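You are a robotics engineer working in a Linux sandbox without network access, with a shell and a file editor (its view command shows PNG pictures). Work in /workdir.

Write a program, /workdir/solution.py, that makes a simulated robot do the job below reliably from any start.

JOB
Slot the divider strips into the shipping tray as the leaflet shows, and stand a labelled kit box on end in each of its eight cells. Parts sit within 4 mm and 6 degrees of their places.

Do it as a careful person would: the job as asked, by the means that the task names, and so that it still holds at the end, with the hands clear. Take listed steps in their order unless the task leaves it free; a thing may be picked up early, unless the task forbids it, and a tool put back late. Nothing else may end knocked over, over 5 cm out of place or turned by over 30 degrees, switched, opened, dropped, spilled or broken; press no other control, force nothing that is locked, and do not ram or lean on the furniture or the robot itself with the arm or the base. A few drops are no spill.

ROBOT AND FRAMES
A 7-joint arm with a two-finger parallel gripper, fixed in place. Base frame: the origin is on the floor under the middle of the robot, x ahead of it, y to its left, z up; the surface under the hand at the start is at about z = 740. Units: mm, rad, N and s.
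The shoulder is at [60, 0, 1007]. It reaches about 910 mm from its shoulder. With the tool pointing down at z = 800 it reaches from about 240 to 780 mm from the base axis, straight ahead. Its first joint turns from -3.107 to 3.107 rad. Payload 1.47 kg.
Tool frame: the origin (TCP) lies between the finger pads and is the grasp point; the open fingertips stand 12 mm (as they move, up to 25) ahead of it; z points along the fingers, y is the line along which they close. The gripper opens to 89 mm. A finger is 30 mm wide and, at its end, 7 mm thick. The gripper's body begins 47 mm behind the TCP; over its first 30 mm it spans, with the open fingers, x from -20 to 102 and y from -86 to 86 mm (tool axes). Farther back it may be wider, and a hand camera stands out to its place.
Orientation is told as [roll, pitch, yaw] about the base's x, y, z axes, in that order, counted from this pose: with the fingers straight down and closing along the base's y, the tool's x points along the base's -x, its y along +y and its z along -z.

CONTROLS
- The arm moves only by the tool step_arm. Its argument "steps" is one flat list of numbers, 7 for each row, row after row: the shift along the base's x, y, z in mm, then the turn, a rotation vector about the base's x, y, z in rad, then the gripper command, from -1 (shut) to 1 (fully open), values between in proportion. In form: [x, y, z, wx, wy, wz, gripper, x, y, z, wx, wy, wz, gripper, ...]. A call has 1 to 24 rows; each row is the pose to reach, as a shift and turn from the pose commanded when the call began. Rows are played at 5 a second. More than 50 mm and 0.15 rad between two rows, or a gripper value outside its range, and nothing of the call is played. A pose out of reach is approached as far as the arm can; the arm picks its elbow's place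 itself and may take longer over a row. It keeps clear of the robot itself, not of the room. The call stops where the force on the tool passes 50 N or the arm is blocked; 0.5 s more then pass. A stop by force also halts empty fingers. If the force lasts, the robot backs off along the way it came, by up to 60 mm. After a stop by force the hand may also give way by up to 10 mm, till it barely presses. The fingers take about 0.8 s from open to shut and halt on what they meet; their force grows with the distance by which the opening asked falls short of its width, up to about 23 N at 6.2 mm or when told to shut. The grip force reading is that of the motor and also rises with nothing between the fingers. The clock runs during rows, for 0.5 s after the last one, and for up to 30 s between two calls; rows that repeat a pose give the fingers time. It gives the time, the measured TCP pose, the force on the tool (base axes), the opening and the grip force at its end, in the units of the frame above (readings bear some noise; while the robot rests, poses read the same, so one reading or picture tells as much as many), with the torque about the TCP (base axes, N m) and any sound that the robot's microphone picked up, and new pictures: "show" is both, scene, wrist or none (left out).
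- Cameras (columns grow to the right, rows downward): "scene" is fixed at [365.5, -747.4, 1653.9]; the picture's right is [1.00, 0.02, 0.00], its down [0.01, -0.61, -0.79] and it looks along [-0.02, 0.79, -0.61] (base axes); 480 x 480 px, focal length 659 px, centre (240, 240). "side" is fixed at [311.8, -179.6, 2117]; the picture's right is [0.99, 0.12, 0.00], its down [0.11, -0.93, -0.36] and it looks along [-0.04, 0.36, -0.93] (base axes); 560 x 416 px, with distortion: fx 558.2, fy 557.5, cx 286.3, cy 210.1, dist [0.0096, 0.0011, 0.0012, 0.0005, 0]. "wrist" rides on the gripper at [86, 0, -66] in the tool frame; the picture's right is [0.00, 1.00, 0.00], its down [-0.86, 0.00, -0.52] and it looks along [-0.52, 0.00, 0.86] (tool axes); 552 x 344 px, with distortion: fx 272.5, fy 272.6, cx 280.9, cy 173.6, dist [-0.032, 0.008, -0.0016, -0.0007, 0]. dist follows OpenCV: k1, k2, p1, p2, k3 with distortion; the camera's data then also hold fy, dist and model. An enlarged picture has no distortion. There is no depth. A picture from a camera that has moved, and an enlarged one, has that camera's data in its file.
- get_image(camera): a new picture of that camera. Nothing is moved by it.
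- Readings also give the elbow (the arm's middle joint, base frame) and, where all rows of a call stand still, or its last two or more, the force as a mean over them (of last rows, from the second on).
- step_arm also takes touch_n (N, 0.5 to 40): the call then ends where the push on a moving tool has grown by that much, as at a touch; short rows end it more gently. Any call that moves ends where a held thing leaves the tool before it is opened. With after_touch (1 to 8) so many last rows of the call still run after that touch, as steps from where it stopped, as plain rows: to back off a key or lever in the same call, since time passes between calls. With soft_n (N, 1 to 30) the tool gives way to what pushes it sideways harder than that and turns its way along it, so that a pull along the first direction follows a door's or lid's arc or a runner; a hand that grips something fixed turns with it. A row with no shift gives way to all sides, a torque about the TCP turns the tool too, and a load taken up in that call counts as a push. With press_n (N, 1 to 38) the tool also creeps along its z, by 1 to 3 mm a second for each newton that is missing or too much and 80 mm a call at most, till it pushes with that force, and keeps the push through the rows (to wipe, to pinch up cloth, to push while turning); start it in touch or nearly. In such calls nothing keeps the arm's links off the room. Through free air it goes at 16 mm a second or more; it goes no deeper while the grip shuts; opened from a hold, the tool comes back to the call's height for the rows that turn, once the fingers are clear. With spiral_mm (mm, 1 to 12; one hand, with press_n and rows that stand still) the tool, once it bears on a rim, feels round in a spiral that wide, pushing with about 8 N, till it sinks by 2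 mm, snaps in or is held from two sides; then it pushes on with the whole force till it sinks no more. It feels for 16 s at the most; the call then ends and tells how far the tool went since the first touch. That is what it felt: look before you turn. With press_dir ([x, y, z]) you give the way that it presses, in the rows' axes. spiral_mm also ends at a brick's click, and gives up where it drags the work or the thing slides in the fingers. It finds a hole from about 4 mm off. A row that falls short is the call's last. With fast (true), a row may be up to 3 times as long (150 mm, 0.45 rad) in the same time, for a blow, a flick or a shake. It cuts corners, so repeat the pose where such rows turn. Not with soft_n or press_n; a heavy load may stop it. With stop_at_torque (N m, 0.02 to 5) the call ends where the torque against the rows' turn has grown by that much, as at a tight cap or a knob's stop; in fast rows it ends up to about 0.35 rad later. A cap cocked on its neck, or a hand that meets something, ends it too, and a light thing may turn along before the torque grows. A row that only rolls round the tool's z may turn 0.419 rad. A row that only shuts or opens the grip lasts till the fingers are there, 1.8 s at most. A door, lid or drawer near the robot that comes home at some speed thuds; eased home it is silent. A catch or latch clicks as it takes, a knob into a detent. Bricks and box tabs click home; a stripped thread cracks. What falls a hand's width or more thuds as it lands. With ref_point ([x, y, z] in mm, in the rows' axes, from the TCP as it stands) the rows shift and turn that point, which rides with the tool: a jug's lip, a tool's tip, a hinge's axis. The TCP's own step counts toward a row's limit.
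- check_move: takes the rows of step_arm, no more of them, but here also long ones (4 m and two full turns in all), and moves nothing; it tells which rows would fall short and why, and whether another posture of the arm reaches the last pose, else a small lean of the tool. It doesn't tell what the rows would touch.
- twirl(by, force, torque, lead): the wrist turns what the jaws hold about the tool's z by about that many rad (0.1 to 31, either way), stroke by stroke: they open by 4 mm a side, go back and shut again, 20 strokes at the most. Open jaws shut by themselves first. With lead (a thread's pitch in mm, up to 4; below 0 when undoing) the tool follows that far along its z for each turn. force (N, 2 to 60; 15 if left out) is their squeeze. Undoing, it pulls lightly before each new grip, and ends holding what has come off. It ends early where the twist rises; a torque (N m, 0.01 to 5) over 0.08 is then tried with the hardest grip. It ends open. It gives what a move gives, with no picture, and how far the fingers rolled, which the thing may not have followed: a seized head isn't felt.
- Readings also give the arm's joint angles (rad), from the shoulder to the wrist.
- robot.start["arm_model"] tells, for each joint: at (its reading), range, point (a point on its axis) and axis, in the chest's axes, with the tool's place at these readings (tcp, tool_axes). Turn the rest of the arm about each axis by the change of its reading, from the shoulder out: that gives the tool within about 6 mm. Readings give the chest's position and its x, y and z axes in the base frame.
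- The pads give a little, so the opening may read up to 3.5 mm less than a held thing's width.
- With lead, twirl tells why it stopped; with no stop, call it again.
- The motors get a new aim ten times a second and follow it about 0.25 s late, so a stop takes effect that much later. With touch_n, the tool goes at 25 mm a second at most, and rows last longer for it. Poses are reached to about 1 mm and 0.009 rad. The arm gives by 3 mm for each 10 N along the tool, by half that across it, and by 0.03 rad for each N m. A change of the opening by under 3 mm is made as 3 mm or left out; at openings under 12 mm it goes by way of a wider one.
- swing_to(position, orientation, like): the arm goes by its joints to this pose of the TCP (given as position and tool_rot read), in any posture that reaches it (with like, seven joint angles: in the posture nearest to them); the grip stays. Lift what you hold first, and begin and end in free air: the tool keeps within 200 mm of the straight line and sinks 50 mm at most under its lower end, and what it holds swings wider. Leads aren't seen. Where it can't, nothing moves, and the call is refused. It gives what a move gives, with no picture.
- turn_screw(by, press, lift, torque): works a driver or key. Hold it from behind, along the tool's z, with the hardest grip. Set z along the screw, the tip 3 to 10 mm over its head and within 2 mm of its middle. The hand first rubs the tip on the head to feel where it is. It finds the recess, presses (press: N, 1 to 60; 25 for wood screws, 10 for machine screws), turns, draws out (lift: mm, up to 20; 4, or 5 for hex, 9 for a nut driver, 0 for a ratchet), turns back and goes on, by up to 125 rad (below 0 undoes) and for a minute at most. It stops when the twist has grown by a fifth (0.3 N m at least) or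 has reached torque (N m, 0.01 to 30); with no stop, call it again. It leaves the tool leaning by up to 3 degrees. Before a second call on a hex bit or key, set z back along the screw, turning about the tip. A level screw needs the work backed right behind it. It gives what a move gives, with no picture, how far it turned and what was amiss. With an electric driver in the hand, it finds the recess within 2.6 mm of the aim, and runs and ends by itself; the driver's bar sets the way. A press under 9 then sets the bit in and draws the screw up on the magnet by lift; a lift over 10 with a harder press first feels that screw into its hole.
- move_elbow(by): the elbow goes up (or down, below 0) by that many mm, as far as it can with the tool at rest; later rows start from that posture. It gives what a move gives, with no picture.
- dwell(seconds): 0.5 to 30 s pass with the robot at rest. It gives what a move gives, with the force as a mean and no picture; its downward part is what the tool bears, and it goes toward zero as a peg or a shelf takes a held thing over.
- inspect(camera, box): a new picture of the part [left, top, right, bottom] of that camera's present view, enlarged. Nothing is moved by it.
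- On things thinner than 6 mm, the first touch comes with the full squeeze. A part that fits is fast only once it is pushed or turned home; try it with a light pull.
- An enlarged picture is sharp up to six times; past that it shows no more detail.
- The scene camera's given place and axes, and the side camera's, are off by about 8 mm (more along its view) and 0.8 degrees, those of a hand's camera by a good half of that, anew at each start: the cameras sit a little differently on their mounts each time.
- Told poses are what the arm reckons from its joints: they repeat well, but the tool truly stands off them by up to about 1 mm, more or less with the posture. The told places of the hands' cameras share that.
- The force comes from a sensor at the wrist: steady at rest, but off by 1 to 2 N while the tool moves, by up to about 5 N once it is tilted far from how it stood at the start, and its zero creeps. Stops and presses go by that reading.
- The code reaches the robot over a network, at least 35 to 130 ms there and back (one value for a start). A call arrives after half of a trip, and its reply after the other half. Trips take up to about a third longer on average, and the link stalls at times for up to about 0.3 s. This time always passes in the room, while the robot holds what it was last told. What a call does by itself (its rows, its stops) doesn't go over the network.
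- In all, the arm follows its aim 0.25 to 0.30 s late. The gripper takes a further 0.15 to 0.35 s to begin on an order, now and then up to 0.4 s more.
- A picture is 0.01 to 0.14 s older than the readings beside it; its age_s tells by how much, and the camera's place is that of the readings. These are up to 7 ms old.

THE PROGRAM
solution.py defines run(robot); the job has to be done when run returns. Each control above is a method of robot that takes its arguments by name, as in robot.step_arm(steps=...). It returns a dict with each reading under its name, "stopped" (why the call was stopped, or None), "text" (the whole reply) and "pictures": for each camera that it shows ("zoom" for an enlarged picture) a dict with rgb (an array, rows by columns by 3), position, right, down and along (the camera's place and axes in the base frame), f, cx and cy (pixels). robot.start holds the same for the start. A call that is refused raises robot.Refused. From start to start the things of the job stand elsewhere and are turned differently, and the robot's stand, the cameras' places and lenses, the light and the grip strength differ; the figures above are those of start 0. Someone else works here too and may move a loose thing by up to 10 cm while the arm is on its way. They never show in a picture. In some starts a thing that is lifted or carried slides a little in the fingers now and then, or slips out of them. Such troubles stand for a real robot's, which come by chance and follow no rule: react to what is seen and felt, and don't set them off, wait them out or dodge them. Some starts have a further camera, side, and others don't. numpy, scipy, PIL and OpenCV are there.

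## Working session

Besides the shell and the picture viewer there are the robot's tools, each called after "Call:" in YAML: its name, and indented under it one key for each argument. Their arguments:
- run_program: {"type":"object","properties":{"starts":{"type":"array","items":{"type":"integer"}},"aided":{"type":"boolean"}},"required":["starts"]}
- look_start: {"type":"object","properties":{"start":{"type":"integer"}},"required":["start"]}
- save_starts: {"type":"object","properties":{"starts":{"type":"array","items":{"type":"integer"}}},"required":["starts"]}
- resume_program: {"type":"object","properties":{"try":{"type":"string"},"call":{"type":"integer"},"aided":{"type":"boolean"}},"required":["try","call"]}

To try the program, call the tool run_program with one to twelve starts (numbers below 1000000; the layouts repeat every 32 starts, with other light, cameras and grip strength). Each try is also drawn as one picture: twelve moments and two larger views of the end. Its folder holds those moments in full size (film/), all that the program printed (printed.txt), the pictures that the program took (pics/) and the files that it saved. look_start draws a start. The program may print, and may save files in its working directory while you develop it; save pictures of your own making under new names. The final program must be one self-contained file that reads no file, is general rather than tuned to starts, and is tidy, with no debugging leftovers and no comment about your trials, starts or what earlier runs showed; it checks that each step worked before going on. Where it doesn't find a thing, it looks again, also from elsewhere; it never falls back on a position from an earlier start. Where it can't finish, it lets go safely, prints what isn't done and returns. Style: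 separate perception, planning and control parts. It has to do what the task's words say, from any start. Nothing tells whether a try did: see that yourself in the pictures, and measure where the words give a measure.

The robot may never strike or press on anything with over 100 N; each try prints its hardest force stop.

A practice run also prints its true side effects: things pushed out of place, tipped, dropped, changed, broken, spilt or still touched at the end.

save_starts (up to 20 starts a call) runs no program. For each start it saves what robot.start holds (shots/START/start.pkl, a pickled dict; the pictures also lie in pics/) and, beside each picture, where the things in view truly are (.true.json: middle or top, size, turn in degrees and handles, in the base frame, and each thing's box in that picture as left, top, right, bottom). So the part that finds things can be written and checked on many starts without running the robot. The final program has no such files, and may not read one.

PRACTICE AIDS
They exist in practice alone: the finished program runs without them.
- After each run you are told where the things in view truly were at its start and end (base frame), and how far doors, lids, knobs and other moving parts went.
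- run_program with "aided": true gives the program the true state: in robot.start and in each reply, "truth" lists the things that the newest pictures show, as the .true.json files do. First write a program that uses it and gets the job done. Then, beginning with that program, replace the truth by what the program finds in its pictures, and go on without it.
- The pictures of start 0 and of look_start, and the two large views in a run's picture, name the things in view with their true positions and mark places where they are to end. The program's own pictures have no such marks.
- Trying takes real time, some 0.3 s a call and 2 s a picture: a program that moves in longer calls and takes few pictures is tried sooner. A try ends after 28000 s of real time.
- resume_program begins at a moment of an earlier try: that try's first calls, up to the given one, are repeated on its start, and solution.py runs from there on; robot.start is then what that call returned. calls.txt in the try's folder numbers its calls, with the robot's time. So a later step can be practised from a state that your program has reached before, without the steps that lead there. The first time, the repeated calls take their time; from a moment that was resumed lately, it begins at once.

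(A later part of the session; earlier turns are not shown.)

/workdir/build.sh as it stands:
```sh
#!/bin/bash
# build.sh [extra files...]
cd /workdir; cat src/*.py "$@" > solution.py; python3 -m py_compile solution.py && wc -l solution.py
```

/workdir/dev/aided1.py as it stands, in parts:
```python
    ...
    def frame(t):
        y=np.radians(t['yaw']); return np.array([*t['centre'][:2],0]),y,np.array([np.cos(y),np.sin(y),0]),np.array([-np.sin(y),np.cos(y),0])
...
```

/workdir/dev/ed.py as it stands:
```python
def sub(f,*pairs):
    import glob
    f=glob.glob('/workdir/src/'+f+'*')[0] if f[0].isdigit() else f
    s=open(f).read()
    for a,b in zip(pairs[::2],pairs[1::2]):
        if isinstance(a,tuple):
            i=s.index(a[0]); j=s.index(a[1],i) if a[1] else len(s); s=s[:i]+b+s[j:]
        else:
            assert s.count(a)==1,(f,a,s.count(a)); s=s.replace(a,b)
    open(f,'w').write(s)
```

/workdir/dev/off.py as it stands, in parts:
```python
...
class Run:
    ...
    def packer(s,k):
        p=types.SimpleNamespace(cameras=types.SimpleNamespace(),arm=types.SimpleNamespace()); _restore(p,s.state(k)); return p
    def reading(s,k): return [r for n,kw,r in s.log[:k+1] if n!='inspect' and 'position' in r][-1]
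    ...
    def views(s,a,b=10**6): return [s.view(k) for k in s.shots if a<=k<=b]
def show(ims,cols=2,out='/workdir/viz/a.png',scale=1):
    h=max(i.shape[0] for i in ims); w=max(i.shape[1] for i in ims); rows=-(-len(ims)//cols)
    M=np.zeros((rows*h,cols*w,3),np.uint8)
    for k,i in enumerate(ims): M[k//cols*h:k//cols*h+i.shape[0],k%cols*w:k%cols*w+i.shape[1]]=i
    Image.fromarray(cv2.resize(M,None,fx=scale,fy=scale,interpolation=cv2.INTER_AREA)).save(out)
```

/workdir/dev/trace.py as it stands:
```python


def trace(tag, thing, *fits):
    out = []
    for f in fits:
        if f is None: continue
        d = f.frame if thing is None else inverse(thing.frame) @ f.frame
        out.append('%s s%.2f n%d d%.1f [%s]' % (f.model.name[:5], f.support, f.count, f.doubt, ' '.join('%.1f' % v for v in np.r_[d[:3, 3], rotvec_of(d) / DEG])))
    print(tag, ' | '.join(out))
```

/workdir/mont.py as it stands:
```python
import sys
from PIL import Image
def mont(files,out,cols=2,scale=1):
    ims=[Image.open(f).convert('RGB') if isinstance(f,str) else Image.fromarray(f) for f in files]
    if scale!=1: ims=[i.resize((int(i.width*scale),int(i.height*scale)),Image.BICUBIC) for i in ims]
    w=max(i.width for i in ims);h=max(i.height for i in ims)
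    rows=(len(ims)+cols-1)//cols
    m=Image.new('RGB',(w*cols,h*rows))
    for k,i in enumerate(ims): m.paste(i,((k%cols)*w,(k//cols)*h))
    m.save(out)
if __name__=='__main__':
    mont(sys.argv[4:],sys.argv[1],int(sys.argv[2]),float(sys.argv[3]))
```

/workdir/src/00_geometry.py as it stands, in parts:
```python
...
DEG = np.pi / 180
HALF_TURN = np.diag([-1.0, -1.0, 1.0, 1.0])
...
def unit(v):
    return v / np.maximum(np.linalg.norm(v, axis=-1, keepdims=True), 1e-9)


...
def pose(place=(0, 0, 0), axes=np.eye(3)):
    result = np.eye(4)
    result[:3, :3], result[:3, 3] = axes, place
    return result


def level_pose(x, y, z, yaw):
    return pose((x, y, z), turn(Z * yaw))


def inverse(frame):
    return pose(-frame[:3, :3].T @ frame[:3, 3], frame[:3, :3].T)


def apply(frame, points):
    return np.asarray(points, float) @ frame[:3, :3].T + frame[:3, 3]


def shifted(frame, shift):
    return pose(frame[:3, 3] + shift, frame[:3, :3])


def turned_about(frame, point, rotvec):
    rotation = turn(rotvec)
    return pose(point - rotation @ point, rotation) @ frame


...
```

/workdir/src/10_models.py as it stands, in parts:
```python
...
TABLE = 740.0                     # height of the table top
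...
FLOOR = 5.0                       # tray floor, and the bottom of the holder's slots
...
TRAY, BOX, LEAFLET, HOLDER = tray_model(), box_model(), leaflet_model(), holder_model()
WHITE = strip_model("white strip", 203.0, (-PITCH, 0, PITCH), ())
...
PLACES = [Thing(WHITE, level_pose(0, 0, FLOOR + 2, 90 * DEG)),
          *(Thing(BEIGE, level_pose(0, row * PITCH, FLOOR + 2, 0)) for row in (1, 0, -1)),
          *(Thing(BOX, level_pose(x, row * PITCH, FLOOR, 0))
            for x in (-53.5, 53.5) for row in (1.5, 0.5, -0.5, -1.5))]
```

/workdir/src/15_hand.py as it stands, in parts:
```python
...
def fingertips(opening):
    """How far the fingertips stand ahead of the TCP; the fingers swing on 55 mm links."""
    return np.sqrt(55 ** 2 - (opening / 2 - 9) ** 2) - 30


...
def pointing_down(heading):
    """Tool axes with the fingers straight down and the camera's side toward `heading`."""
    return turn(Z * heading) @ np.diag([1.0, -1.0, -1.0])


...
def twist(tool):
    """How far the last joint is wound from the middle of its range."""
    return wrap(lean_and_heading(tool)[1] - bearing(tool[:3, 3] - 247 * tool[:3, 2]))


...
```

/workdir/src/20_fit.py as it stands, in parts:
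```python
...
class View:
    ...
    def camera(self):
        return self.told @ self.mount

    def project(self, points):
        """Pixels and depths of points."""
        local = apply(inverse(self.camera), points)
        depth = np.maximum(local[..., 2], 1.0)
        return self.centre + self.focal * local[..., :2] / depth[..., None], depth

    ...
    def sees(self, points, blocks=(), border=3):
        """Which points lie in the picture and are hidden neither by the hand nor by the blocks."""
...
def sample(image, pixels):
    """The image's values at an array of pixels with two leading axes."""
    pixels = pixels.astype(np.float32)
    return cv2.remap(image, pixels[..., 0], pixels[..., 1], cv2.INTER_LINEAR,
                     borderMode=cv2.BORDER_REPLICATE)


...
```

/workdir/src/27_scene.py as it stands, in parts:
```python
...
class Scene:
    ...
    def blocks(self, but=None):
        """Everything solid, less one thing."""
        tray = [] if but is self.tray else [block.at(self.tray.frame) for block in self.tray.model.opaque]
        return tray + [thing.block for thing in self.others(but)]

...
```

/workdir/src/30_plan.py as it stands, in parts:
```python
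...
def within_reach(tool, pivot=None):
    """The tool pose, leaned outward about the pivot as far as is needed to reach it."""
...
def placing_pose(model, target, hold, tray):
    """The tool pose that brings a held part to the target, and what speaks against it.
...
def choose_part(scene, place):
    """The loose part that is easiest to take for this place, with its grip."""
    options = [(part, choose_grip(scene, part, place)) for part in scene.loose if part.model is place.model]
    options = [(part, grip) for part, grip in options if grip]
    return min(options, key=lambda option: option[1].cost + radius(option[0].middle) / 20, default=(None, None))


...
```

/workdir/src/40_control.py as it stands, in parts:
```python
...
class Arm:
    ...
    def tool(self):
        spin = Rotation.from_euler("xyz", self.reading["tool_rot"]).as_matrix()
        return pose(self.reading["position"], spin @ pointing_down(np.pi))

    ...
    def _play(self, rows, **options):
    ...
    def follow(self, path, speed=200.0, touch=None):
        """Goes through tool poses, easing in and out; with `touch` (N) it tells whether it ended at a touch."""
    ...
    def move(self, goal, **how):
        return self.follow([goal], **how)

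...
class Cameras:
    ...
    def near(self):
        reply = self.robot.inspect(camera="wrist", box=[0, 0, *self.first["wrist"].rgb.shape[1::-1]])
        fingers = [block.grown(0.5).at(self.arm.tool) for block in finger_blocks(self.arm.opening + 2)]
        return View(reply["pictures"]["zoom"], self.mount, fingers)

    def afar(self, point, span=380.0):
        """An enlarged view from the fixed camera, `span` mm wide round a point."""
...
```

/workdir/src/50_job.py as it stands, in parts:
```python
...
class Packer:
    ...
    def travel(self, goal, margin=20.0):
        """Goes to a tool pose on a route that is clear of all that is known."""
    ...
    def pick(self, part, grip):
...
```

View /workdir/viz/a.png

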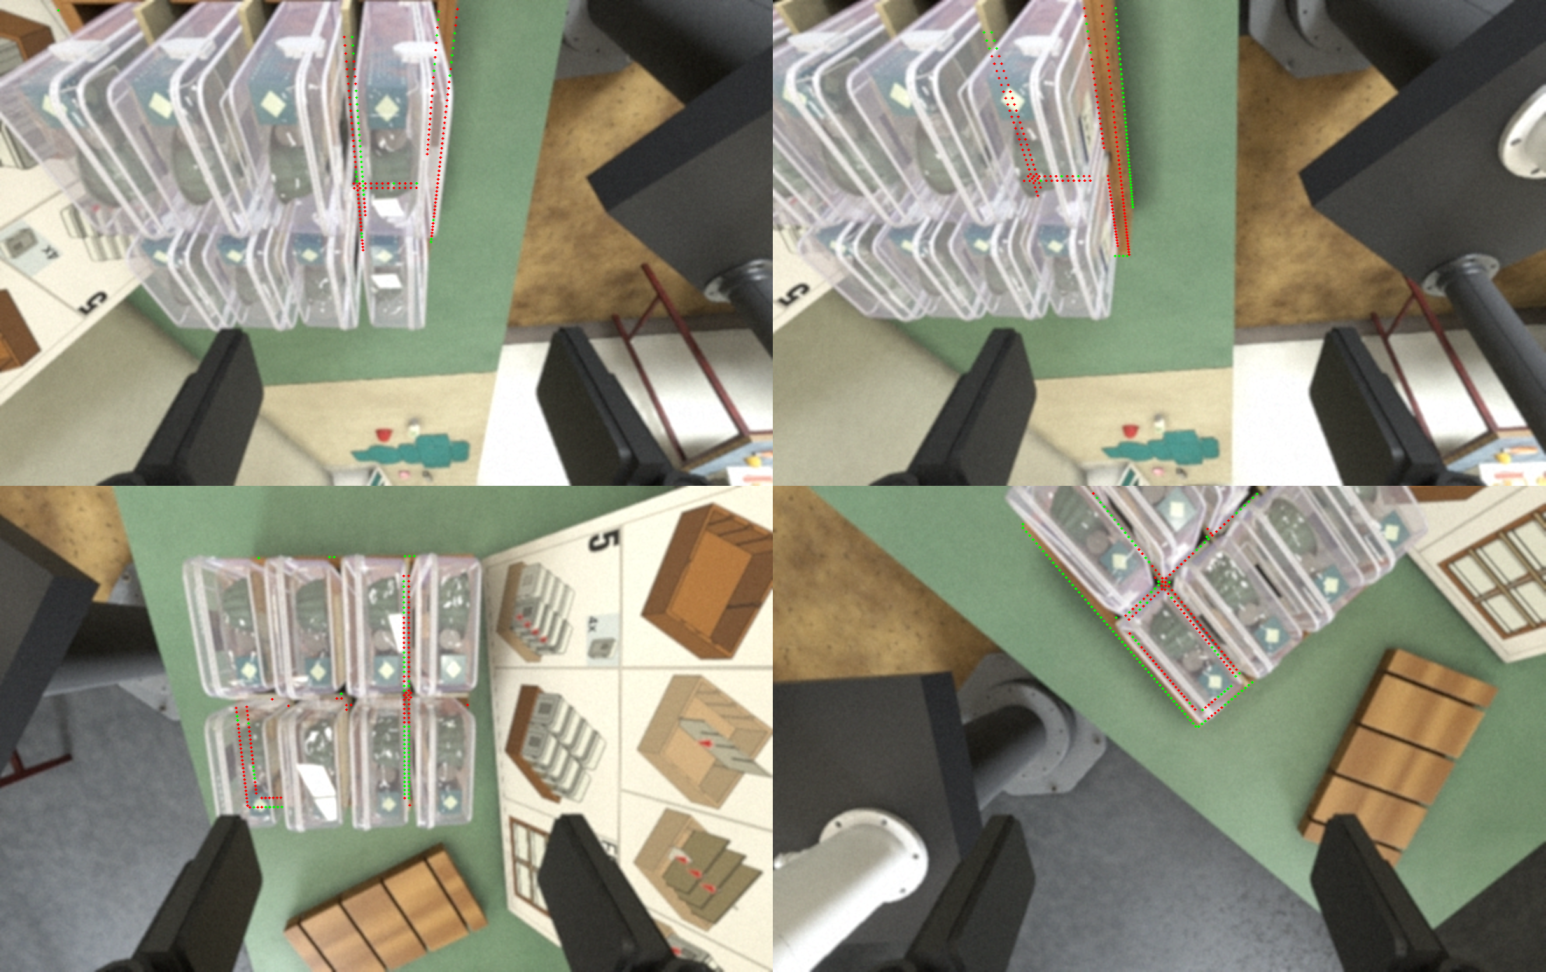

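```bash
cd /workdir && cat > /tmp/t.py <<'EOF'
exec(open('/workdir/dev/off.py').read())
ims={0:[],1:[],2:[],3:[]}
for run in ('021_start41','021_start36','021_start33','021_start39'):
    R=Run(run); S=R.packer(27).scene; V=[v for v in R.views(0,24)]+R.views(150,260)[::2]
    for key,(n,u,o) in enumerate(((-Y,X,-20.5*Y),(Y,X,17*Y),(X,Y,48*X),(-X,Y,-48*X))):
        best=None
        for v in V:
            S=R.packer(max(v.call,27)).scene
            for b in S.loose:
                if b.model is not BOX: continue
                g=apply(b.frame,[o+u*a+Z*z for a in (-20,0,20) for z in (10,40,75,110,140)])
                if v.sees(g,S.blocks(but=b)).mean()<.85: continue
                d=v.camera[:3,3]-g[7]; q=(b.frame[:3,:3]@n)@unit(d)*v.focal/np.linalg.norm(d)
                if not best or q>best[0]: best=(q,v,b)
        q,v,b=best
        a,z=np.meshgrid(np.arange(-55,55,1/3),np.arange(155,-5,-1/3))
        P=apply(b.frame,o+a[...,None]*u+z[...,None]*Z)
        im=sample(v.rgb,v.project(P)[0]).astype(np.uint8)
        for t in range(-50,51,10): im[:,(t+55)*3][::6 if t else 2]=(255,0,0)
        for t in range(0,151,10): im[(155-t)*3][::6 if t%50 else 2]=(255,0,0)
        ims[key].append(im if key<2 else im[:,75:-75]); print(run,key,round(q,2),v.cam)
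show(ims[0]+ims[1]+[np.hstack([a,b]) for a,b in zip(ims[2],ims[3])],4)
EOF
python3 /tmp/t.py
```

```text
021_start41 0 0.39 scene
021_start41 1 0.36 scene
021_start41 2 0.4 wrist
021_start41 3 0.65 scene
021_start36 0 0.65 wrist
021_start36 1 0.26 wrist
021_start36 2 0.41 wrist
021_start36 3 0.63 wrist
021_start33 0 0.88 scene
021_start33 1 0.26 wrist
021_start33 2 0.85 scene
021_start33 3 0.5 wrist
021_start39 0 0.85 scene
021_start39 1 0.19 wrist
021_start39 2 0.41 wrist
021_start39 3 0.94 scene
```

View /workdir/viz/a.png

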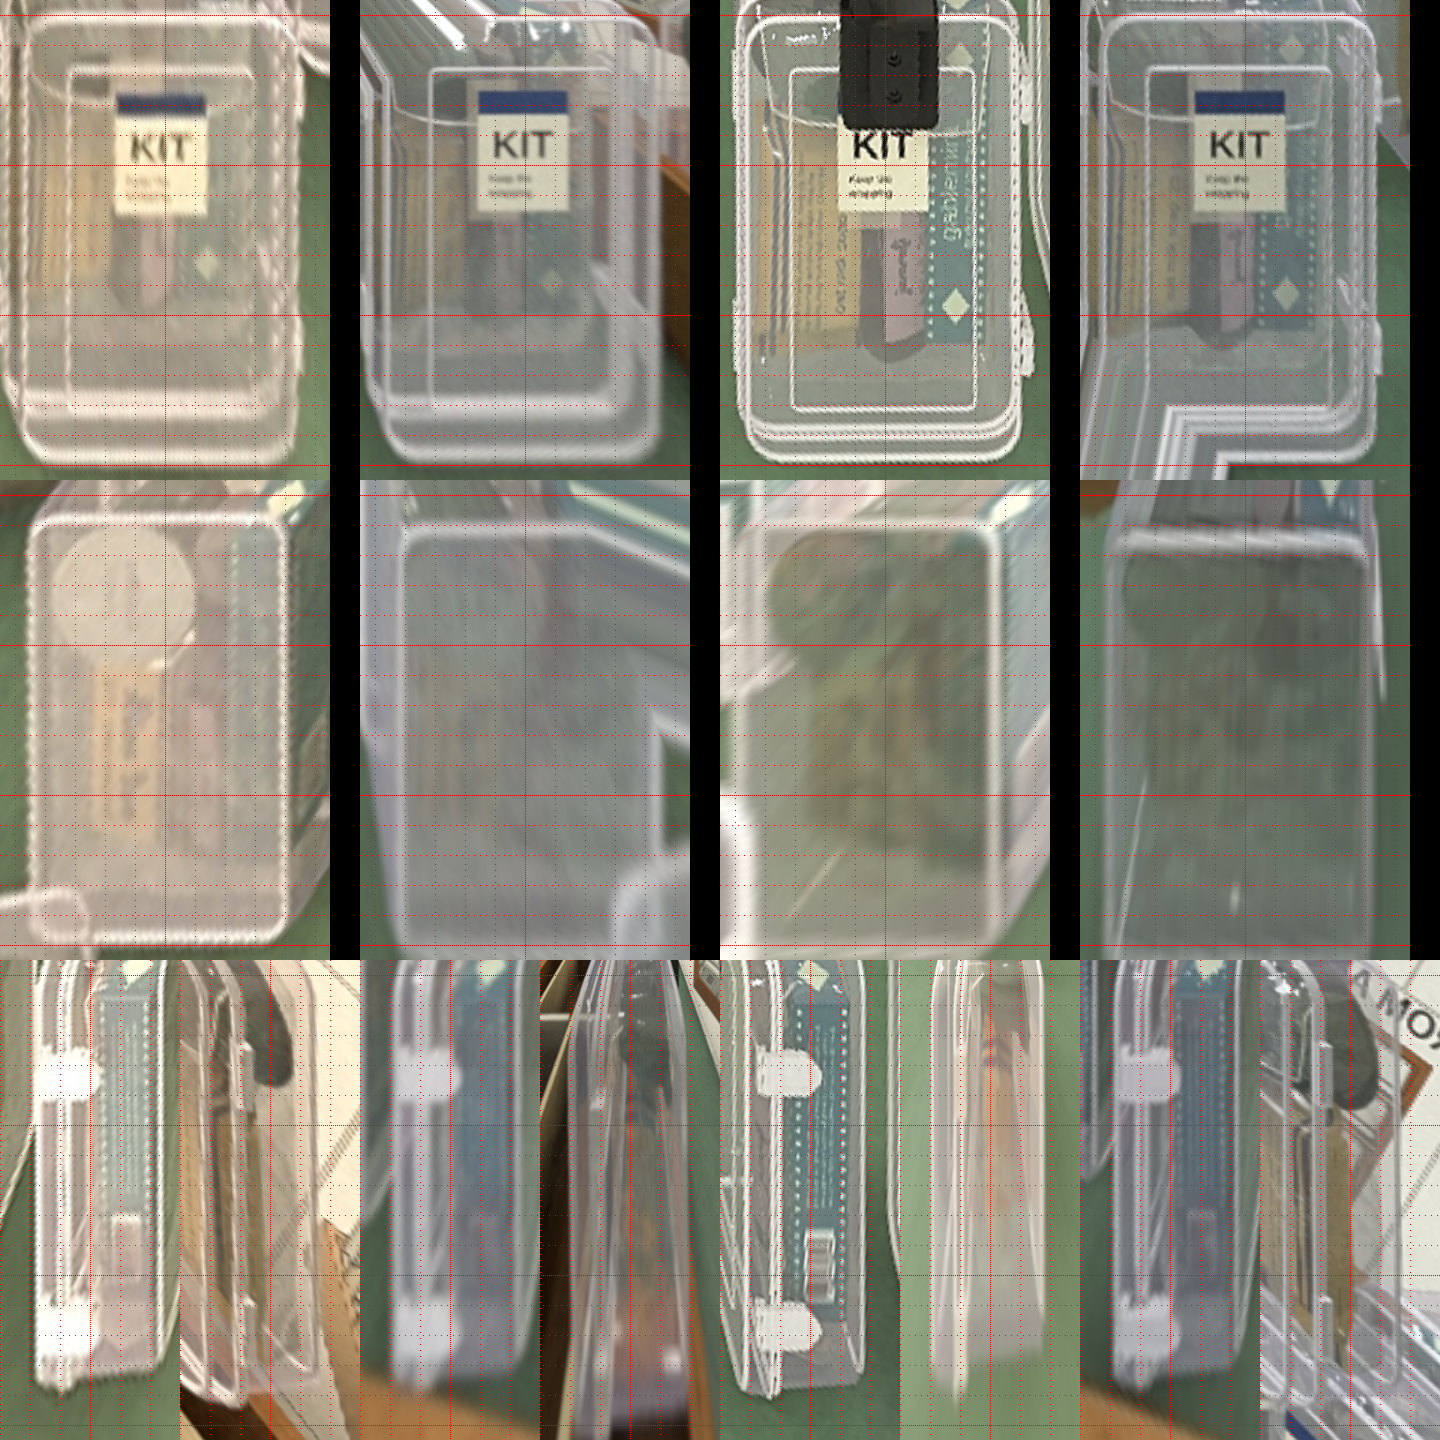

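```bash
cd /workdir && sed -n 40,50p runs/011_start4/printed.txt | cut -c1-150; cat > dev/exp6.py <<'EOF'


RESUME = ('011_start4', 26)
def seen(p, rec, tag, at):
    p.cameras.afar(at, 400)
    t = [t for t in rec.truth if t['tilt'] > 10 and 'strip' in t['name']]
    print('H', tag, [(x['centre'], x['yaw'], x['tilt'], x['foot_top_z']) for x in t], p.arm.reading['contact_force'], p.arm.opening)
    return t
def experiment(p, rec):
    arm = p.arm
    part, grip = choose_part(p.scene, PLACES[0])
    p.pick(part, grip)
    spot = p.scene.tray.frame @ pose((0, 40, FLOOR + 4))
    spot = placing_pose(WHITE, spot, p.hold, p.scene.tray.frame)[0]
    p.travel(shifted(spot, 90 * Z) @ inverse(p.hold))
    spot = turned_about(spot, spot[:3, 3], p.scene.tray.frame[:3, 0] * 15 * DEG)
    arm.move(shifted(spot, 80 * Z) @ inverse(p.hold))
    arm.move(spot @ inverse(p.hold), touch=4.)
    arm.grip(40); arm.move(arm.tool @ pose(-60 * Z)); p.held = None; p.scene.loose.remove(part)
    arm.asked_opening = 89
    arm.move(shifted(arm.tool, 80 * Z))
    at = p.scene.tray.middle
    for trial in range(3):
        p.cameras.near(); t = [t for t in rec.truth if 'white' in t['name']][0]; print('H', t)
        base = level_pose(*t['centre'][:2], t['foot_top_z'][0], t['yaw'] * DEG)
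        if abs(twist(base @ pose(axes=pointing_down(0)))) > 2: base = base @ HALF_TURN
        flat = pose((0, 0.4, fingertips(88.8)), pointing_down(0))
        rolled = lambda a, d: base @ shifted(turned_about(flat, np.array([0, -44., 0]), a * DEG * X), d)
        p.travel(rolled(6, (0, -4, 100)))
        arm.move(rolled(6, (0, -4, 12)), touch=4.)
        arm.move(rolled(6, (0, -4, -4)), speed=8., touch=2.)
        dz = arm.tool[2, 3] - rolled(6, (0, 0, 0))[2, 3]; print('H dz', dz)
        arm.follow([rolled(6, (0, 2, dz)), rolled(0, (0, 7, dz - 0.7))], speed=6.)
        p.cameras.near()
        arm.grip(0)
        seen(p, rec, 'pinched', at)
        arm.move(shifted(arm.tool, 30 * Z), speed=40.)
        p.cameras.near(); print('H lifted', [t for t in rec.truth if 'white' in t['name']], arm.opening)
        arm.move(shifted(arm.tool, -29 * Z - 7 * base[:3, 1]), touch=3.)
        arm.grip(89)
        arm.move(shifted(arm.tool, 100 * Z), speed=60.)
EOF
./build.sh dev/trace.py dev/exp6.py dev/harness.py; sed -n 24,30p runs/011_start4/calls.txt | cut -c1-120
```

```text
offset [[0.9999648958367064, 0.003431540698264242, -0.007644058000697218, 16.496231846680075], [-0.0032788372742009533, 0.9997965891415163, 0.01990049
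stock [('kit b', 331.0, 449.0), ('kit b', 379.0, 504.0), ('kit b', 461.0, 587.0), ('kit b', 205.0, 576.0), ('kit b', 280.0, 645.0), ('kit b', 268.0, 4
--- place 0 from [591.89  71.66 789.  ] grip cost 1 open 20 
  #27 t73 [607.5, 49.3, 942.7] [0.0, -0.003, 2.168] [0.3, 0.5, 0.0] 70.0 
confirm white s0.99 n243 d0.2 [0.4 -0.3 0.0 0.0 0.0 0.1]
gone? beige s0.97 n211 d0.1 [0.4 -0.1 0.0 0.0 0.0 0.2]
gone? beige s0.97 n164 d0.2 [0.5 0.1 0.0 0.0 0.0 0.2]
gone? beige s0.96 n157 d0.2 [0.6 0.3 0.0 0.0 0.0 0.4]
  #29 t76 [607.0, 49.0, 867.9] [-0.001, 0.005, 2.169] [0.1, 0.1, 0.3] 20.0 
  #30 t78 [607.1, 48.8, 827.8] [-0.004, -0.003, 2.171] [0.5, 0.2, -0.3] 20.0 
confirm white s0.98 n127 d0.3 [-0.3 -0.3 -0.1 0.1 -0.1 0.0]
1648 solution.py
24 40.2 s step_arm
25 40.3 s inspect
26 70.4 s inspect
27 73.4 s step_arm
28 73.5 s inspect
29 75.9 s step_arm
30 78.1 s step_arm
```

Call:
resume_program:
  try: "011_start4"
  call: 26
  aided: true

```text
start 4: the program ran to its end; ended at 115 s after 23 calls; force stops 0; side effects: sh spine is still touched; picture: runs/022_start4/film.png
truly, at the start (base frame, mm): shipping tray middle [470.0, 316.0, 775.0], turned -42.0 degrees; white divider strip middle [591.0, 72.0, 789.0], turned -56.0 degrees; beige divider strip middle [640.0, 106.0, 789.0], turned -56.0 degrees; beige divider strip middle [690.0, 139.0, 789.0], turned -56.0 degrees; beige divider strip middle [739.0, 173.0, 789.0], turned -56.0 degrees; labelled kit box middle [267.0, 412.0, 815.0], turned -43.0 degrees; labelled kit box middle [330.0, 449.0, 815.0], turned -32.0 degrees; labelled kit box middle [378.0, 503.0, 815.0], turned -42.0 degrees; labelled kit box middle [460.0, 586.0, 815.0], turned -55.0 degrees; labelled kit box middle [144.0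, 526.0, 815.0], turned -27.0 degrees; labelled kit box middle [204.0, 575.0, 815.0], turned -51.0 degrees; labelled kit box middle [280.0, 644.0, 815.0], turned -46.0 degrees; labelled kit box middle [354.0, 683.0, 815.0], turned 141.0 degrees
truly, at the end (base frame, mm): shipping tray middle [477.0, 323.0, 775.0], turned -42.0 degrees; white divider strip middle [498.0, 345.0, 747.0], turned -42.0 degrees; beige divider strip middle [640.0, 105.0, 789.0], turned -56.0 degrees; beige divider strip middle [690.0, 139.0, 789.0], turned -56.0 degrees; beige divider strip middle [739.0, 173.0, 789.0], turned -56.0 degrees; labelled kit box middle [267.0, 412.0, 815.0], turned -43.0 degrees; labelled kit box middle [330.0, 449.0, 815.0], turned -32.0 degrees; labelled kit box middle [378.0, 503.0, 815.0], turned -42.0 degrees; labelled kit box middle [460.0, 586.0, 815.0], turned -55.0 degrees; labelled kit box middle [144.0, 526.0, 815.0], turned -27.0 degrees; labelled kit box middle [204.0, 575.0, 815.0], turned -51.0 degrees; labelled kit box middle [280.0, 644.0, 815.0], turned -46.0 degrees; labelled kit box middle [354.0, 683.0, 815.0], turned 141.0 degrees; strip holder middle [665.0, 122.0, 751.0], turned -56.0 degrees; leaflet middle [727.0, 457.0, 873.0], turned -43.0 degrees
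```

```bash
cd /workdir && sed -n '18,100p' runs/022_start4/printed.txt | cut -c1-220
```

```text
  #42 t100 [495.5, 300.2, 961.7] [-0.269, -0.002, 2.396] [0.4, 0.1, 0.7] 88.8 
H {'name': 'white divider strip', 'centre': [465.0, 309.0, 747.0], 'size': [203.0, 4.0, 88.0], 'yaw': -42.0, 'tilt': 90, 'foot_top_z': [745.0, 749.0]}
  #44 t102 [461.4, 305.4, 860.3] [-0.11, 0.0, 2.41] [0.1, 0.3, 0.2] 88.8 
  #45 t106 [462.1, 305.5, 774.0] [-0.101, -0.003, 2.41] [0.3, 0.5, 0.4] 88.8 
  #46 t109 [461.8, 305.7, 765.1] [-0.1, -0.003, 2.41] [-0.1, 0.3, 0.4] 88.8 row 9: the force on the tool changed by as much a
H dz 3.431954349977673
  #47 t112 [469.7, 313.9, 759.9] [-0.003, 0.007, 2.409] [0.1, 0.1, 0.2] 88.8 
  #49 t115 [475.7, 319.0, 774.0] [-0.042, 0.002, 2.407] [1.4, 1.0, 1.5] 22.8 row 1: the held thing left the tool; the commande
CRASH Traceback (most recent call last):
  File "solution.py", line 1641, in run
    if 'experiment' in g: experiment(p, rec)
                          ~~~~~~~~~~^^^^^^^^
  File "solution.py", line 1579, in experiment
    arm.grip(0)
    ~~~~~~~~^^^
  File "solution.py", line 1174, in grip
    self._play([self.tool])
    ~~~~~~~~~~^^^^^^^^^^^^^
  File "solution.py", line 1130, in _play
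    touched = self._call(self.robot.step_arm, steps=[float(value) for value in steps], **options)
  File "solution.py", line 1122, in _call
    raise Trouble(f"the arm {stopped}")
<run_path>.Trouble: the arm stopped in row 1: the held thing left the tool; the commanded pose is now the measured one

cpu 2.148745888 MB 127
                                                                                                                                                                                                                            
```

```bash
cd /workdir && python3 mont.py viz/a.png 2 1 $(ls runs/022_start4/pics/*zoom.png | tail -2) $(ls runs/022_start4/film/*.png | tail -2); ls runs/022_start4/film
```

```text
00_0s.png
01_7s.png
02_21s.png
03_28s.png
04_36s.png
05_70s.png
06_83s.png
07_89s.png
08_95s.png
09_100s.png
10_112s.png
11_115s.png
```

View /workdir/viz/a.png

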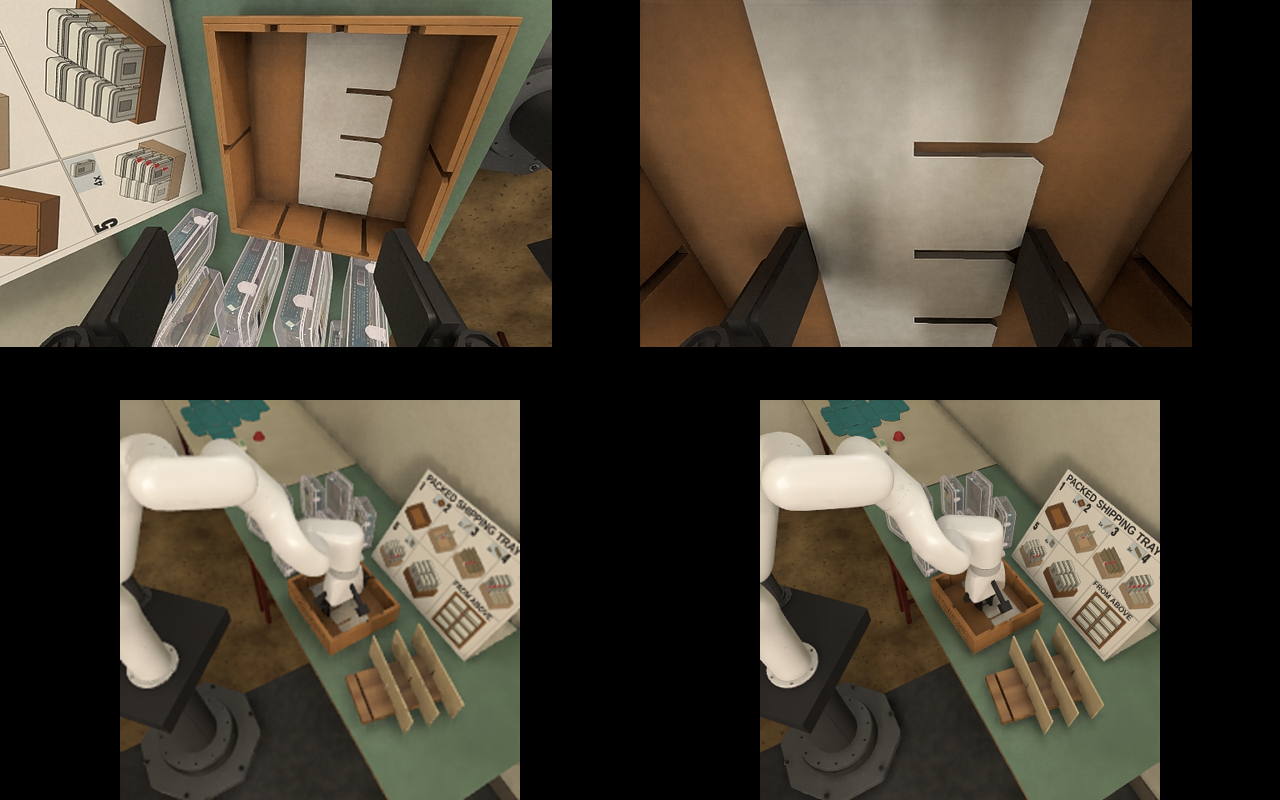

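```bash
cd /workdir && python3 - <<'EOF'
exec(open('/workdir/dev/ed.py').read())
sub('/workdir/dev/exp6.py',
("        dz = arm.tool","        p.cameras.near()\n        arm.grip(0)"),'''        arm._play([arm.tool] * 3, press_n=3., press_dir=[0, 0, -1])
        dz = arm.tool[2, 3] - rolled(6, (0, 0, 0))[2, 3]; print('H dz', dz)
        arm._play([rolled(6, (0, y, dz)) for y in (-2, 0, 2)] + [rolled(6 - k, (0, 2 + k * .8, dz)) for k in (1, 2, 3, 4, 5, 6, 6)], press_n=3., press_dir=[0, 0, -1])
''',"arm.grip(0)","arm.grip(82)")
EOF
./build.sh dev/trace.py dev/exp6.py dev/harness.py
```

```text
1649 solution.py
```

Call:
resume_program:
  try: "011_start4"
  call: 26
  aided: true

```text
start 4: the program ran to its end; ended at 113 s after 24 calls; force stops 0; side effects: none; picture: runs/023_start4/film.png
truly, at the start (base frame, mm): shipping tray middle [470.0, 316.0, 775.0], turned -42.0 degrees; white divider strip middle [591.0, 72.0, 789.0], turned -56.0 degrees; beige divider strip middle [640.0, 106.0, 789.0], turned -56.0 degrees; beige divider strip middle [690.0, 139.0, 789.0], turned -56.0 degrees; beige divider strip middle [739.0, 173.0, 789.0], turned -56.0 degrees; labelled kit box middle [267.0, 412.0, 815.0], turned -43.0 degrees; labelled kit box middle [330.0, 449.0, 815.0], turned -32.0 degrees; labelled kit box middle [378.0, 503.0, 815.0], turned -42.0 degrees; labelled kit box middle [460.0, 586.0, 815.0], turned -55.0 degrees; labelled kit box middle [144.0, 526.0, 815.0], turned -27.0 degrees; labelled kit box middle [204.0, 575.0, 815.0], turned -51.0 degrees; labelled kit box middle [280.0, 644.0, 815.0], turned -46.0 degrees; labelled kit box middle [354.0, 683.0, 815.0], turned 141.0 degrees
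truly, at the end (base frame, mm): shipping tray middle [471.0, 316.0, 775.0], turned -42.0 degrees; white divider strip middle [473.0, 318.0, 747.0], turned -41.0 degrees; beige divider strip middle [640.0, 106.0, 789.0], turned -56.0 degrees; beige divider strip middle [690.0, 139.0, 789.0], turned -56.0 degrees; beige divider strip middle [739.0, 173.0, 789.0], turned -56.0 degrees; labelled kit box middle [267.0, 412.0, 815.0], turned -43.0 degrees; labelled kit box middle [330.0, 449.0, 815.0], turned -32.0 degrees; labelled kit box middle [378.0, 503.0, 815.0], turned -42.0 degrees; labelled kit box middle [460.0, 586.0, 815.0], turned -55.0 degrees; labelled kit box middle [144.0, 526.0, 815.0], turned -27.0 degrees; labelled kit box middle [204.0, 575.0, 815.0], turned -51.0 degrees; labelled kit box middle [280.0, 644.0, 815.0], turned -46.0 degrees; labelled kit box middle [354.0, 683.0, 815.0], turned 141.0 degrees; strip holder middle [665.0, 123.0, 751.0], turned -56.0 degrees; leaflet middle [727.0, 457.0, 873.0], turned -43.0 degrees
```

```bash
cd /workdir && sed -n '19,100p' runs/023_start4/printed.txt | cut -c1-190
```

```text
H {'name': 'white divider strip', 'centre': [465.0, 308.0, 747.0], 'size': [203.0, 4.0, 88.0], 'yaw': -42.0, 'tilt': 90, 'foot_top_z': [745.0, 749.0]}
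  #44 t101 [461.4, 304.3, 861.1] [-0.108, -0.002, 2.406] [0.4, -0.1, 0.6] 88.8 
  #45 t106 [461.4, 303.8, 773.7] [-0.106, -0.001, 2.407] [0.2, 0.1, 0.2] 88.8 
  #46 t107 [462.0, 304.1, 767.2] [-0.103, 0.0, 2.408] [0.5, 0.1, 0.2] 88.8 row 7: the force on the tool changed by as much a
  #47 t109 [461.9, 304.0, 765.4] [-0.098, 0.0, 2.415] [1.0, 1.0, 2.1] 88.8 
H dz 3.7319543499776273
  #48 t111 [470.6, 314.6, 760.0] [-0.012, 0.0, 2.407] [0.0, 0.9, 3.3] 89.6 
  #50 t113 [470.7, 314.1, 764.1] [-0.026, 0.002, 2.41] [0.0, 0.2, 0.0] 82.0 row 1: the held thing left the tool; the commande
CRASH Traceback (most recent call last):
  File "solution.py", line 1642, in run
    if 'experiment' in g: experiment(p, rec)
                          ~~~~~~~~~~^^^^^^^^
  File "solution.py", line 1580, in experiment
    arm.grip(82)
    ~~~~~~~~^^^^
  File "solution.py", line 1174, in grip
    self._play([self.tool])
    ~~~~~~~~~~^^^^^^^^^^^^^
  File "solution.py", line 1130, in _play
    touched = self._call(self.robot.step_arm, steps=[float(value) for value in steps], **options)
  File "solution.py", line 1122, in _call
    raise Trouble(f"the arm {stopped}")
<run_path>.Trouble: the arm stopped in row 1: the held thing left the tool; the commanded pose is now the measured one

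cpu 1.924891522 MB 126
                                                                                                                                                                                              
```

```bash
cd /workdir && cat > dev/exp7.py <<'EOF'


RESUME = ('011_start4', 26)
def experiment(p, rec):
    arm = p.arm
    for spot in (p.scene.tray.frame @ pose(5 * Z), level_pose(740, -40, TABLE, 90 * DEG)):
      for o in (89, 80, 20):
        arm.asked_opening = o
        tool = spot @ pose(fingertips(o) * Z, pointing_down(np.pi))
        p.travel(shifted(tool, 10 * Z))
        arm.move(shifted(tool, -4 * Z), speed=8., touch=2.)
        arm._play([arm.tool] * 6, press_n=3., press_dir=[0, 0, -1])
        print('H', o, arm.tool[2, 3] - spot[2, 3], fingertips(arm.opening))
        p.cameras.afar(spot[:3, 3], 140)
      arm.move(shifted(tool, 120 * Z))
EOF
./build.sh dev/trace.py dev/exp7.py dev/harness.py
```

```text
1622 solution.py
```

Call:
resume_program:
  try: "011_start4"
  call: 26
  aided: true

```text
start 4: the program ran to its end; ended at 138 s after 36 calls; force stops 0; side effects: none; picture: runs/024_start4/film.png
truly, at the start (base frame, mm): shipping tray middle [470.0, 316.0, 775.0], turned -42.0 degrees; white divider strip middle [591.0, 72.0, 789.0], turned -56.0 degrees; beige divider strip middle [640.0, 106.0, 789.0], turned -56.0 degrees; beige divider strip middle [690.0, 139.0, 789.0], turned -56.0 degrees; beige divider strip middle [739.0, 173.0, 789.0], turned -56.0 degrees; labelled kit box middle [267.0, 412.0, 815.0], turned -43.0 degrees; labelled kit box middle [330.0, 449.0, 815.0], turned -32.0 degrees; labelled kit box middle [378.0, 503.0, 815.0], turned -42.0 degrees; labelled kit box middle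 [460.0, 586.0, 815.0], turned -55.0 degrees; labelled kit box middle [144.0, 526.0, 815.0], turned -27.0 degrees; labelled kit box middle [204.0, 575.0, 815.0], turned -51.0 degrees; labelled kit box middle [280.0, 644.0, 815.0], turned -46.0 degrees; labelled kit box middle [354.0, 683.0, 815.0], turned 141.0 degrees
truly, at the end (base frame, mm): shipping tray middle [426.0, 288.0, 775.0], turned -42.0 degrees; white divider strip middle [591.0, 72.0, 789.0], turned -56.0 degrees; beige divider strip middle [640.0, 106.0, 789.0], turned -56.0 degrees; beige divider strip middle [690.0, 139.0, 789.0], turned -56.0 degrees; beige divider strip middle [739.0, 173.0, 789.0], turned -56.0 degrees; labelled kit box middle [267.0, 412.0, 815.0], turned -43.0 degrees; labelled kit box middle [330.0, 449.0, 815.0], turned -32.0 degrees; labelled kit box middle [378.0, 503.0, 815.0], turned -42.0 degrees; labelled kit box middle [460.0, 586.0, 815.0], turned -55.0 degrees; labelled kit box middle [144.0, 526.0, 815.0], turned -27.0 degrees; labelled kit box middle [204.0, 575.0, 815.0], turned -51.0 degrees; labelled kit box middle [280.0, 644.0, 815.0], turned -46.0 degrees; labelled kit box middle [354.0, 683.0, 815.0], turned 141.0 degrees; strip holder middle [665.0, 123.0, 751.0], turned -56.0 degrees
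```

```bash
cd /workdir && grep -B1 "^H" runs/024_start4/printed.txt | cut -c1-190; python3 mont.py viz/a.png 3 1 $(ls runs/024_start4/pics/*zoom.png | tail -3 | sed -n '1p;3p') $(ls runs/023_start4/pics/*zoom.png | tail -1)
```

```text
  #31 t84 [471.8, 316.5, 757.5] [0.004, 0.0, -0.731] [1.5, 0.2, 2.4] 88.8 
H 89 12.825576757372687 12.093229859444143
--
  #36 t92 [472.0, 316.7, 760.6] [0.002, 0.002, -0.731] [0.4, -0.2, 3.2] 80.4 
H 80 15.92557675737271 15.294149732608957
--
  #41 t99 [471.7, 316.6, 770.6] [0.002, 0.005, -0.733] [-0.6, -0.3, 2.8] 20.0 
H 20 25.92557675737271 24.99090833947008
--
  #48 t116 [740.3, -39.9, 752.6] [-0.004, 0.003, 1.573] [1.6, 0.5, 2.9] 89.2 
H 89 12.600000000000023 11.924217345109732
--
  #54 t126 [740.6, -39.8, 756.2] [0.001, 0.0, 1.573] [-0.5, 0.4, 3.1] 80.0 
H 80 16.200000000000045 15.431266766402189
--
  #60 t135 [740.6, -39.8, 765.6] [-0.002, 0.002, 1.569] [-1.5, 0.3, 3.3] 20.0 
H 20 25.600000000000023 24.99090833947008
```

View /workdir/viz/a.png

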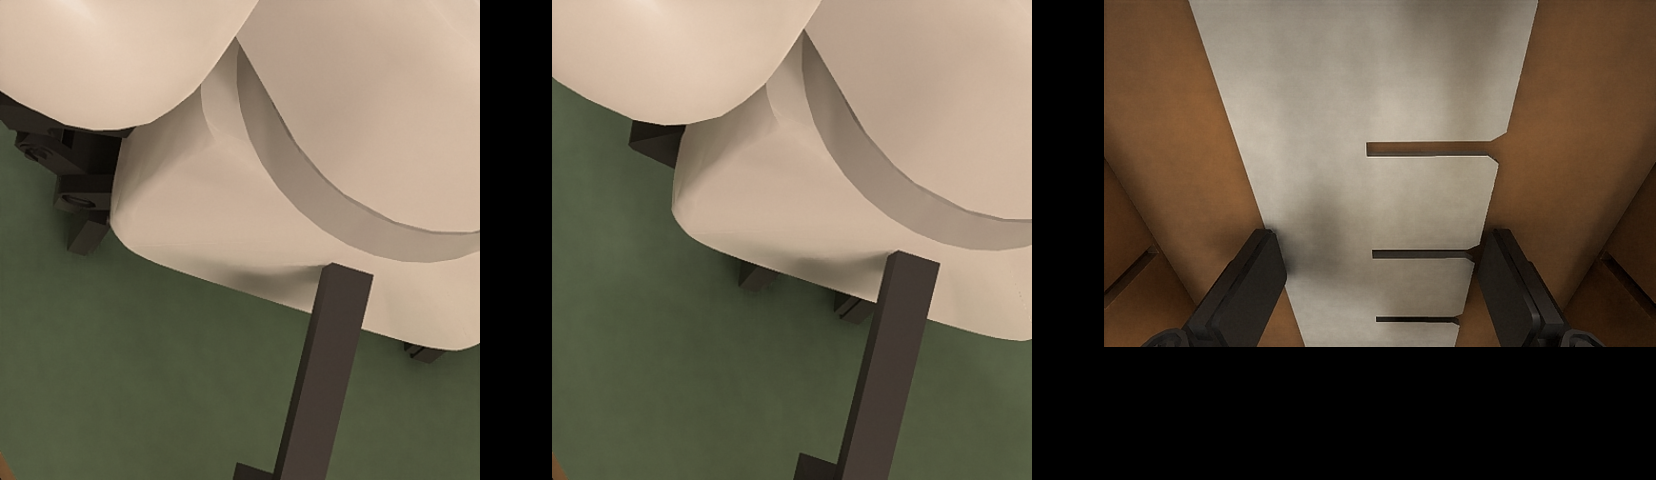

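```bash
cd /workdir && python3 - <<'EOF'
exec(open('/workdir/dev/ed.py').read())
sub('/workdir/dev/exp6.py',
("    spot = p.scene.tray.frame","    arm.move(shifted(spot, 80"),'''    spot = level_pose(740, 10, TABLE + 2, 34 * DEG)
    spot = placing_pose(WHITE, spot, p.hold, spot)[0]
    p.travel(within_reach(shifted(spot, 90 * Z) @ inverse(p.hold)))
    spot = turned_about(spot, spot[:3, 3], np.array([.83, .56, 0]) * 12 * DEG)
''',"at = p.scene.tray.middle","at = spot[:3, 3]",
("        arm._play([rolled(6, (0, y","        p.cameras.near()\n        arm.grip(82)"),'''        dz += 0.6
        arm.follow([rolled(6, (0, -3, dz)), rolled(6, (0, 2, dz)), rolled(0, (0, 5, dz - 0.7))], speed=4.)
''',"base = base @ HALF_TURN","base = base @ HALF_TURN\n        if trial == 2: base = base @ pose(25 * X)", "- 7 * base","- 5 * base")
EOF
./build.sh dev/trace.py dev/exp6.py dev/harness.py
```

```text
1651 solution.py
```

Call:
resume_program:
  try: "011_start4"
  call: 26
  aided: true

```text
start 4: the program ran to its end; ended at 91 s after 13 calls; force stops 0; side effects: sh spine is still touched; picture: runs/025_start4/film.png
truly, at the start (base frame, mm): shipping tray middle [470.0, 316.0, 775.0], turned -42.0 degrees; white divider strip middle [591.0, 72.0, 789.0], turned -56.0 degrees; beige divider strip middle [640.0, 106.0, 789.0], turned -56.0 degrees; beige divider strip middle [690.0, 139.0, 789.0], turned -56.0 degrees; beige divider strip middle [739.0, 173.0, 789.0], turned -56.0 degrees; labelled kit box middle [267.0, 412.0, 815.0], turned -43.0 degrees; labelled kit box middle [330.0, 449.0, 815.0], turned -32.0 degrees; labelled kit box middle [378.0, 503.0, 815.0], turned -42.0 degrees; labelled kit box middle [460.0, 586.0, 815.0],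 turned -55.0 degrees; labelled kit box middle [144.0, 526.0, 815.0], turned -27.0 degrees; labelled kit box middle [204.0, 575.0, 815.0], turned -51.0 degrees; labelled kit box middle [280.0, 644.0, 815.0], turned -46.0 degrees; labelled kit box middle [354.0, 683.0, 815.0], turned 141.0 degrees
truly, at the end (base frame, mm): shipping tray middle [470.0, 316.0, 775.0], turned -42.0 degrees; white divider strip middle [739.0, 10.0, 875.0], turned 34.0 degrees; beige divider strip middle [640.0, 106.0, 789.0], turned -56.0 degrees; beige divider strip middle [690.0, 140.0, 789.0], turned -56.0 degrees; beige divider strip middle [739.0, 173.0, 789.0], turned -56.0 degrees; labelled kit box middle [267.0, 412.0, 815.0], turned -43.0 degrees; labelled kit box middle [330.0, 449.0, 815.0], turned -32.0 degrees; labelled kit box middle [378.0, 503.0, 815.0], turned -42.0 degrees; labelled kit box middle [460.0, 586.0, 815.0], turned -55.0 degrees; labelled kit box middle [144.0, 526.0, 815.0], turned -27.0 degrees; labelled kit box middle [204.0, 575.0, 815.0], turned -51.0 degrees; labelled kit box middle [280.0, 644.0, 815.0], turned -46.0 degrees; labelled kit box middle [354.0, 683.0, 815.0], turned 141.0 degrees; strip holder middle [665.0, 123.0, 751.0], turned -56.0 degrees; leaflet middle [727.0, 457.0, 873.0], turned -43.0 degrees
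```

```bash
cd /workdir && sed -n '19,100p' runs/025_start4/printed.txt | cut -c1-190
```

```text
                          ~~~~~~~~~~^^^^^^^^
  File "solution.py", line 1561, in experiment
    arm.move(shifted(spot, 80 * Z) @ inverse(p.hold))
    ~~~~~~~~^^^^^^^^^^^^^^^^^^^^^^^^^^^^^^^^^^^^^^^^^
  File "solution.py", line 1153, in move
    return self.follow([goal], **how)
           ~~~~~~~~~~~^^^^^^^^^^^^^^^
  File "solution.py", line 1148, in follow
    if self._play(rows, **({"touch_n": touch} if touch else {})):
       ~~~~~~~~~~^^^^^^^^^^^^^^^^^^^^^^^^^^^^^^^^^^^^^^^^^^^^^^^
  File "solution.py", line 1132, in _play
    raise Trouble("the arm fell short of its goal")
<run_path>.Trouble: the arm fell short of its goal

cpu 1.767381311 MB 126
                                                                                                                                                                                              
```

```bash
cd /workdir && python3 - <<'EOF'
exec(open('/workdir/dev/ed.py').read())
sub('/workdir/dev/exp6.py',"level_pose(740, 10, TABLE + 2, 34 * DEG)","p.scene.tray.frame @ pose((0, 52, FLOOR + 4))",
"np.array([.83, .56, 0]) * 12","p.scene.tray.frame[:3, 0] * 15")
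EOF
./build.sh dev/trace.py dev/exp6.py dev/harness.py
```

```text
1651 solution.py
```

Call:
resume_program:
  try: "011_start4"
  call: 26
  aided: true

```text
start 4: the program ran to its end; ended at 116 s after 24 calls; force stops 0; side effects: sh spine is still touched; picture: runs/026_start4/film.png
truly, at the start (base frame, mm): shipping tray middle [470.0, 316.0, 775.0], turned -42.0 degrees; white divider strip middle [591.0, 72.0, 789.0], turned -56.0 degrees; beige divider strip middle [640.0, 106.0, 789.0], turned -56.0 degrees; beige divider strip middle [690.0, 139.0, 789.0], turned -56.0 degrees; beige divider strip middle [739.0, 173.0, 789.0], turned -56.0 degrees; labelled kit box middle [267.0, 412.0, 815.0], turned -43.0 degrees; labelled kit box middle [330.0, 449.0, 815.0], turned -32.0 degrees; labelled kit box middle [378.0, 503.0, 815.0], turned -42.0 degrees; labelled kit box middle [460.0, 586.0, 815.0], turned -55.0 degrees; labelled kit box middle [144.0, 526.0, 815.0], turned -27.0 degrees; labelled kit box middle [204.0, 575.0, 815.0], turned -51.0 degrees; labelled kit box middle [280.0, 644.0, 815.0], turned -46.0 degrees; labelled kit box middle [354.0, 683.0, 815.0], turned 141.0 degrees
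truly, at the end (base frame, mm): shipping tray middle [478.0, 322.0, 775.0], turned -42.0 degrees; white divider strip middle [483.0, 326.0, 747.0], turned -42.0 degrees; beige divider strip middle [640.0, 106.0, 789.0], turned -56.0 degrees; beige divider strip middle [690.0, 139.0, 789.0], turned -56.0 degrees; beige divider strip middle [739.0, 173.0, 789.0], turned -56.0 degrees; labelled kit box middle [267.0, 412.0, 815.0], turned -43.0 degrees; labelled kit box middle [330.0, 449.0, 815.0], turned -32.0 degrees; labelled kit box middle [378.0, 503.0, 815.0], turned -42.0 degrees; labelled kit box middle [460.0, 586.0, 815.0], turned -55.0 degrees; labelled kit box middle [144.0, 526.0, 815.0], turned -27.0 degrees; labelled kit box middle [204.0, 575.0, 815.0], turned -51.0 degrees; labelled kit box middle [280.0, 644.0, 815.0], turned -46.0 degrees; labelled kit box middle [354.0, 683.0, 815.0], turned 141.0 degrees; strip holder middle [665.0, 123.0, 751.0], turned -56.0 degrees; leaflet middle [727.0, 457.0, 873.0], turned -43.0 degrees
```

```bash
cd /workdir && sed -n '19,100p' runs/026_start4/printed.txt | cut -c1-190
```

```text
H {'name': 'white divider strip', 'centre': [473.0, 317.0, 747.0], 'size': [203.0, 4.0, 88.0], 'yaw': -42.0, 'tilt': 90, 'foot_top_z': [745.0, 749.0]}
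  #44 t101 [469.1, 313.6, 861.2] [-0.11, 0.002, 2.407] [0.2, 0.2, 0.5] 88.8 
  #45 t106 [469.5, 312.8, 774.2] [-0.103, -0.002, 2.405] [0.5, 0.1, 0.4] 88.8 
  #46 t108 [469.6, 313.6, 762.5] [-0.101, -0.002, 2.409] [0.4, 0.5, 0.7] 88.8 row 10: the force on the tool changed by as much 
  #47 t109 [469.7, 313.7, 762.3] [-0.098, 0.0, 2.408] [-0.3, -0.2, 4.3] 88.8 
H dz 0.6319543499776046
  #48 t114 [478.9, 321.2, 759.0] [-0.019, 0.003, 2.415] [0.8, 0.4, 4.6] 89.6 
  #50 t116 [479.7, 322.3, 761.8] [-0.024, 0.002, 2.412] [-0.2, -0.2, 2.7] 82.8 row 1: the held thing left the tool; the commande
CRASH Traceback (most recent call last):
  File "solution.py", line 1644, in run
    if 'experiment' in g: experiment(p, rec)
                          ~~~~~~~~~~^^^^^^^^
  File "solution.py", line 1582, in experiment
    arm.grip(82)
    ~~~~~~~~^^^^
  File "solution.py", line 1174, in grip
    self._play([self.tool])
    ~~~~~~~~~~^^^^^^^^^^^^^
  File "solution.py", line 1130, in _play
    touched = self._call(self.robot.step_arm, steps=[float(value) for value in steps], **options)
  File "solution.py", line 1122, in _call
    raise Trouble(f"the arm {stopped}")
<run_path>.Trouble: the arm stopped in row 1: the held thing left the tool; the commanded pose is now the measured one

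cpu 1.727782026 MB 127
                                                                                                                                                                                              
```

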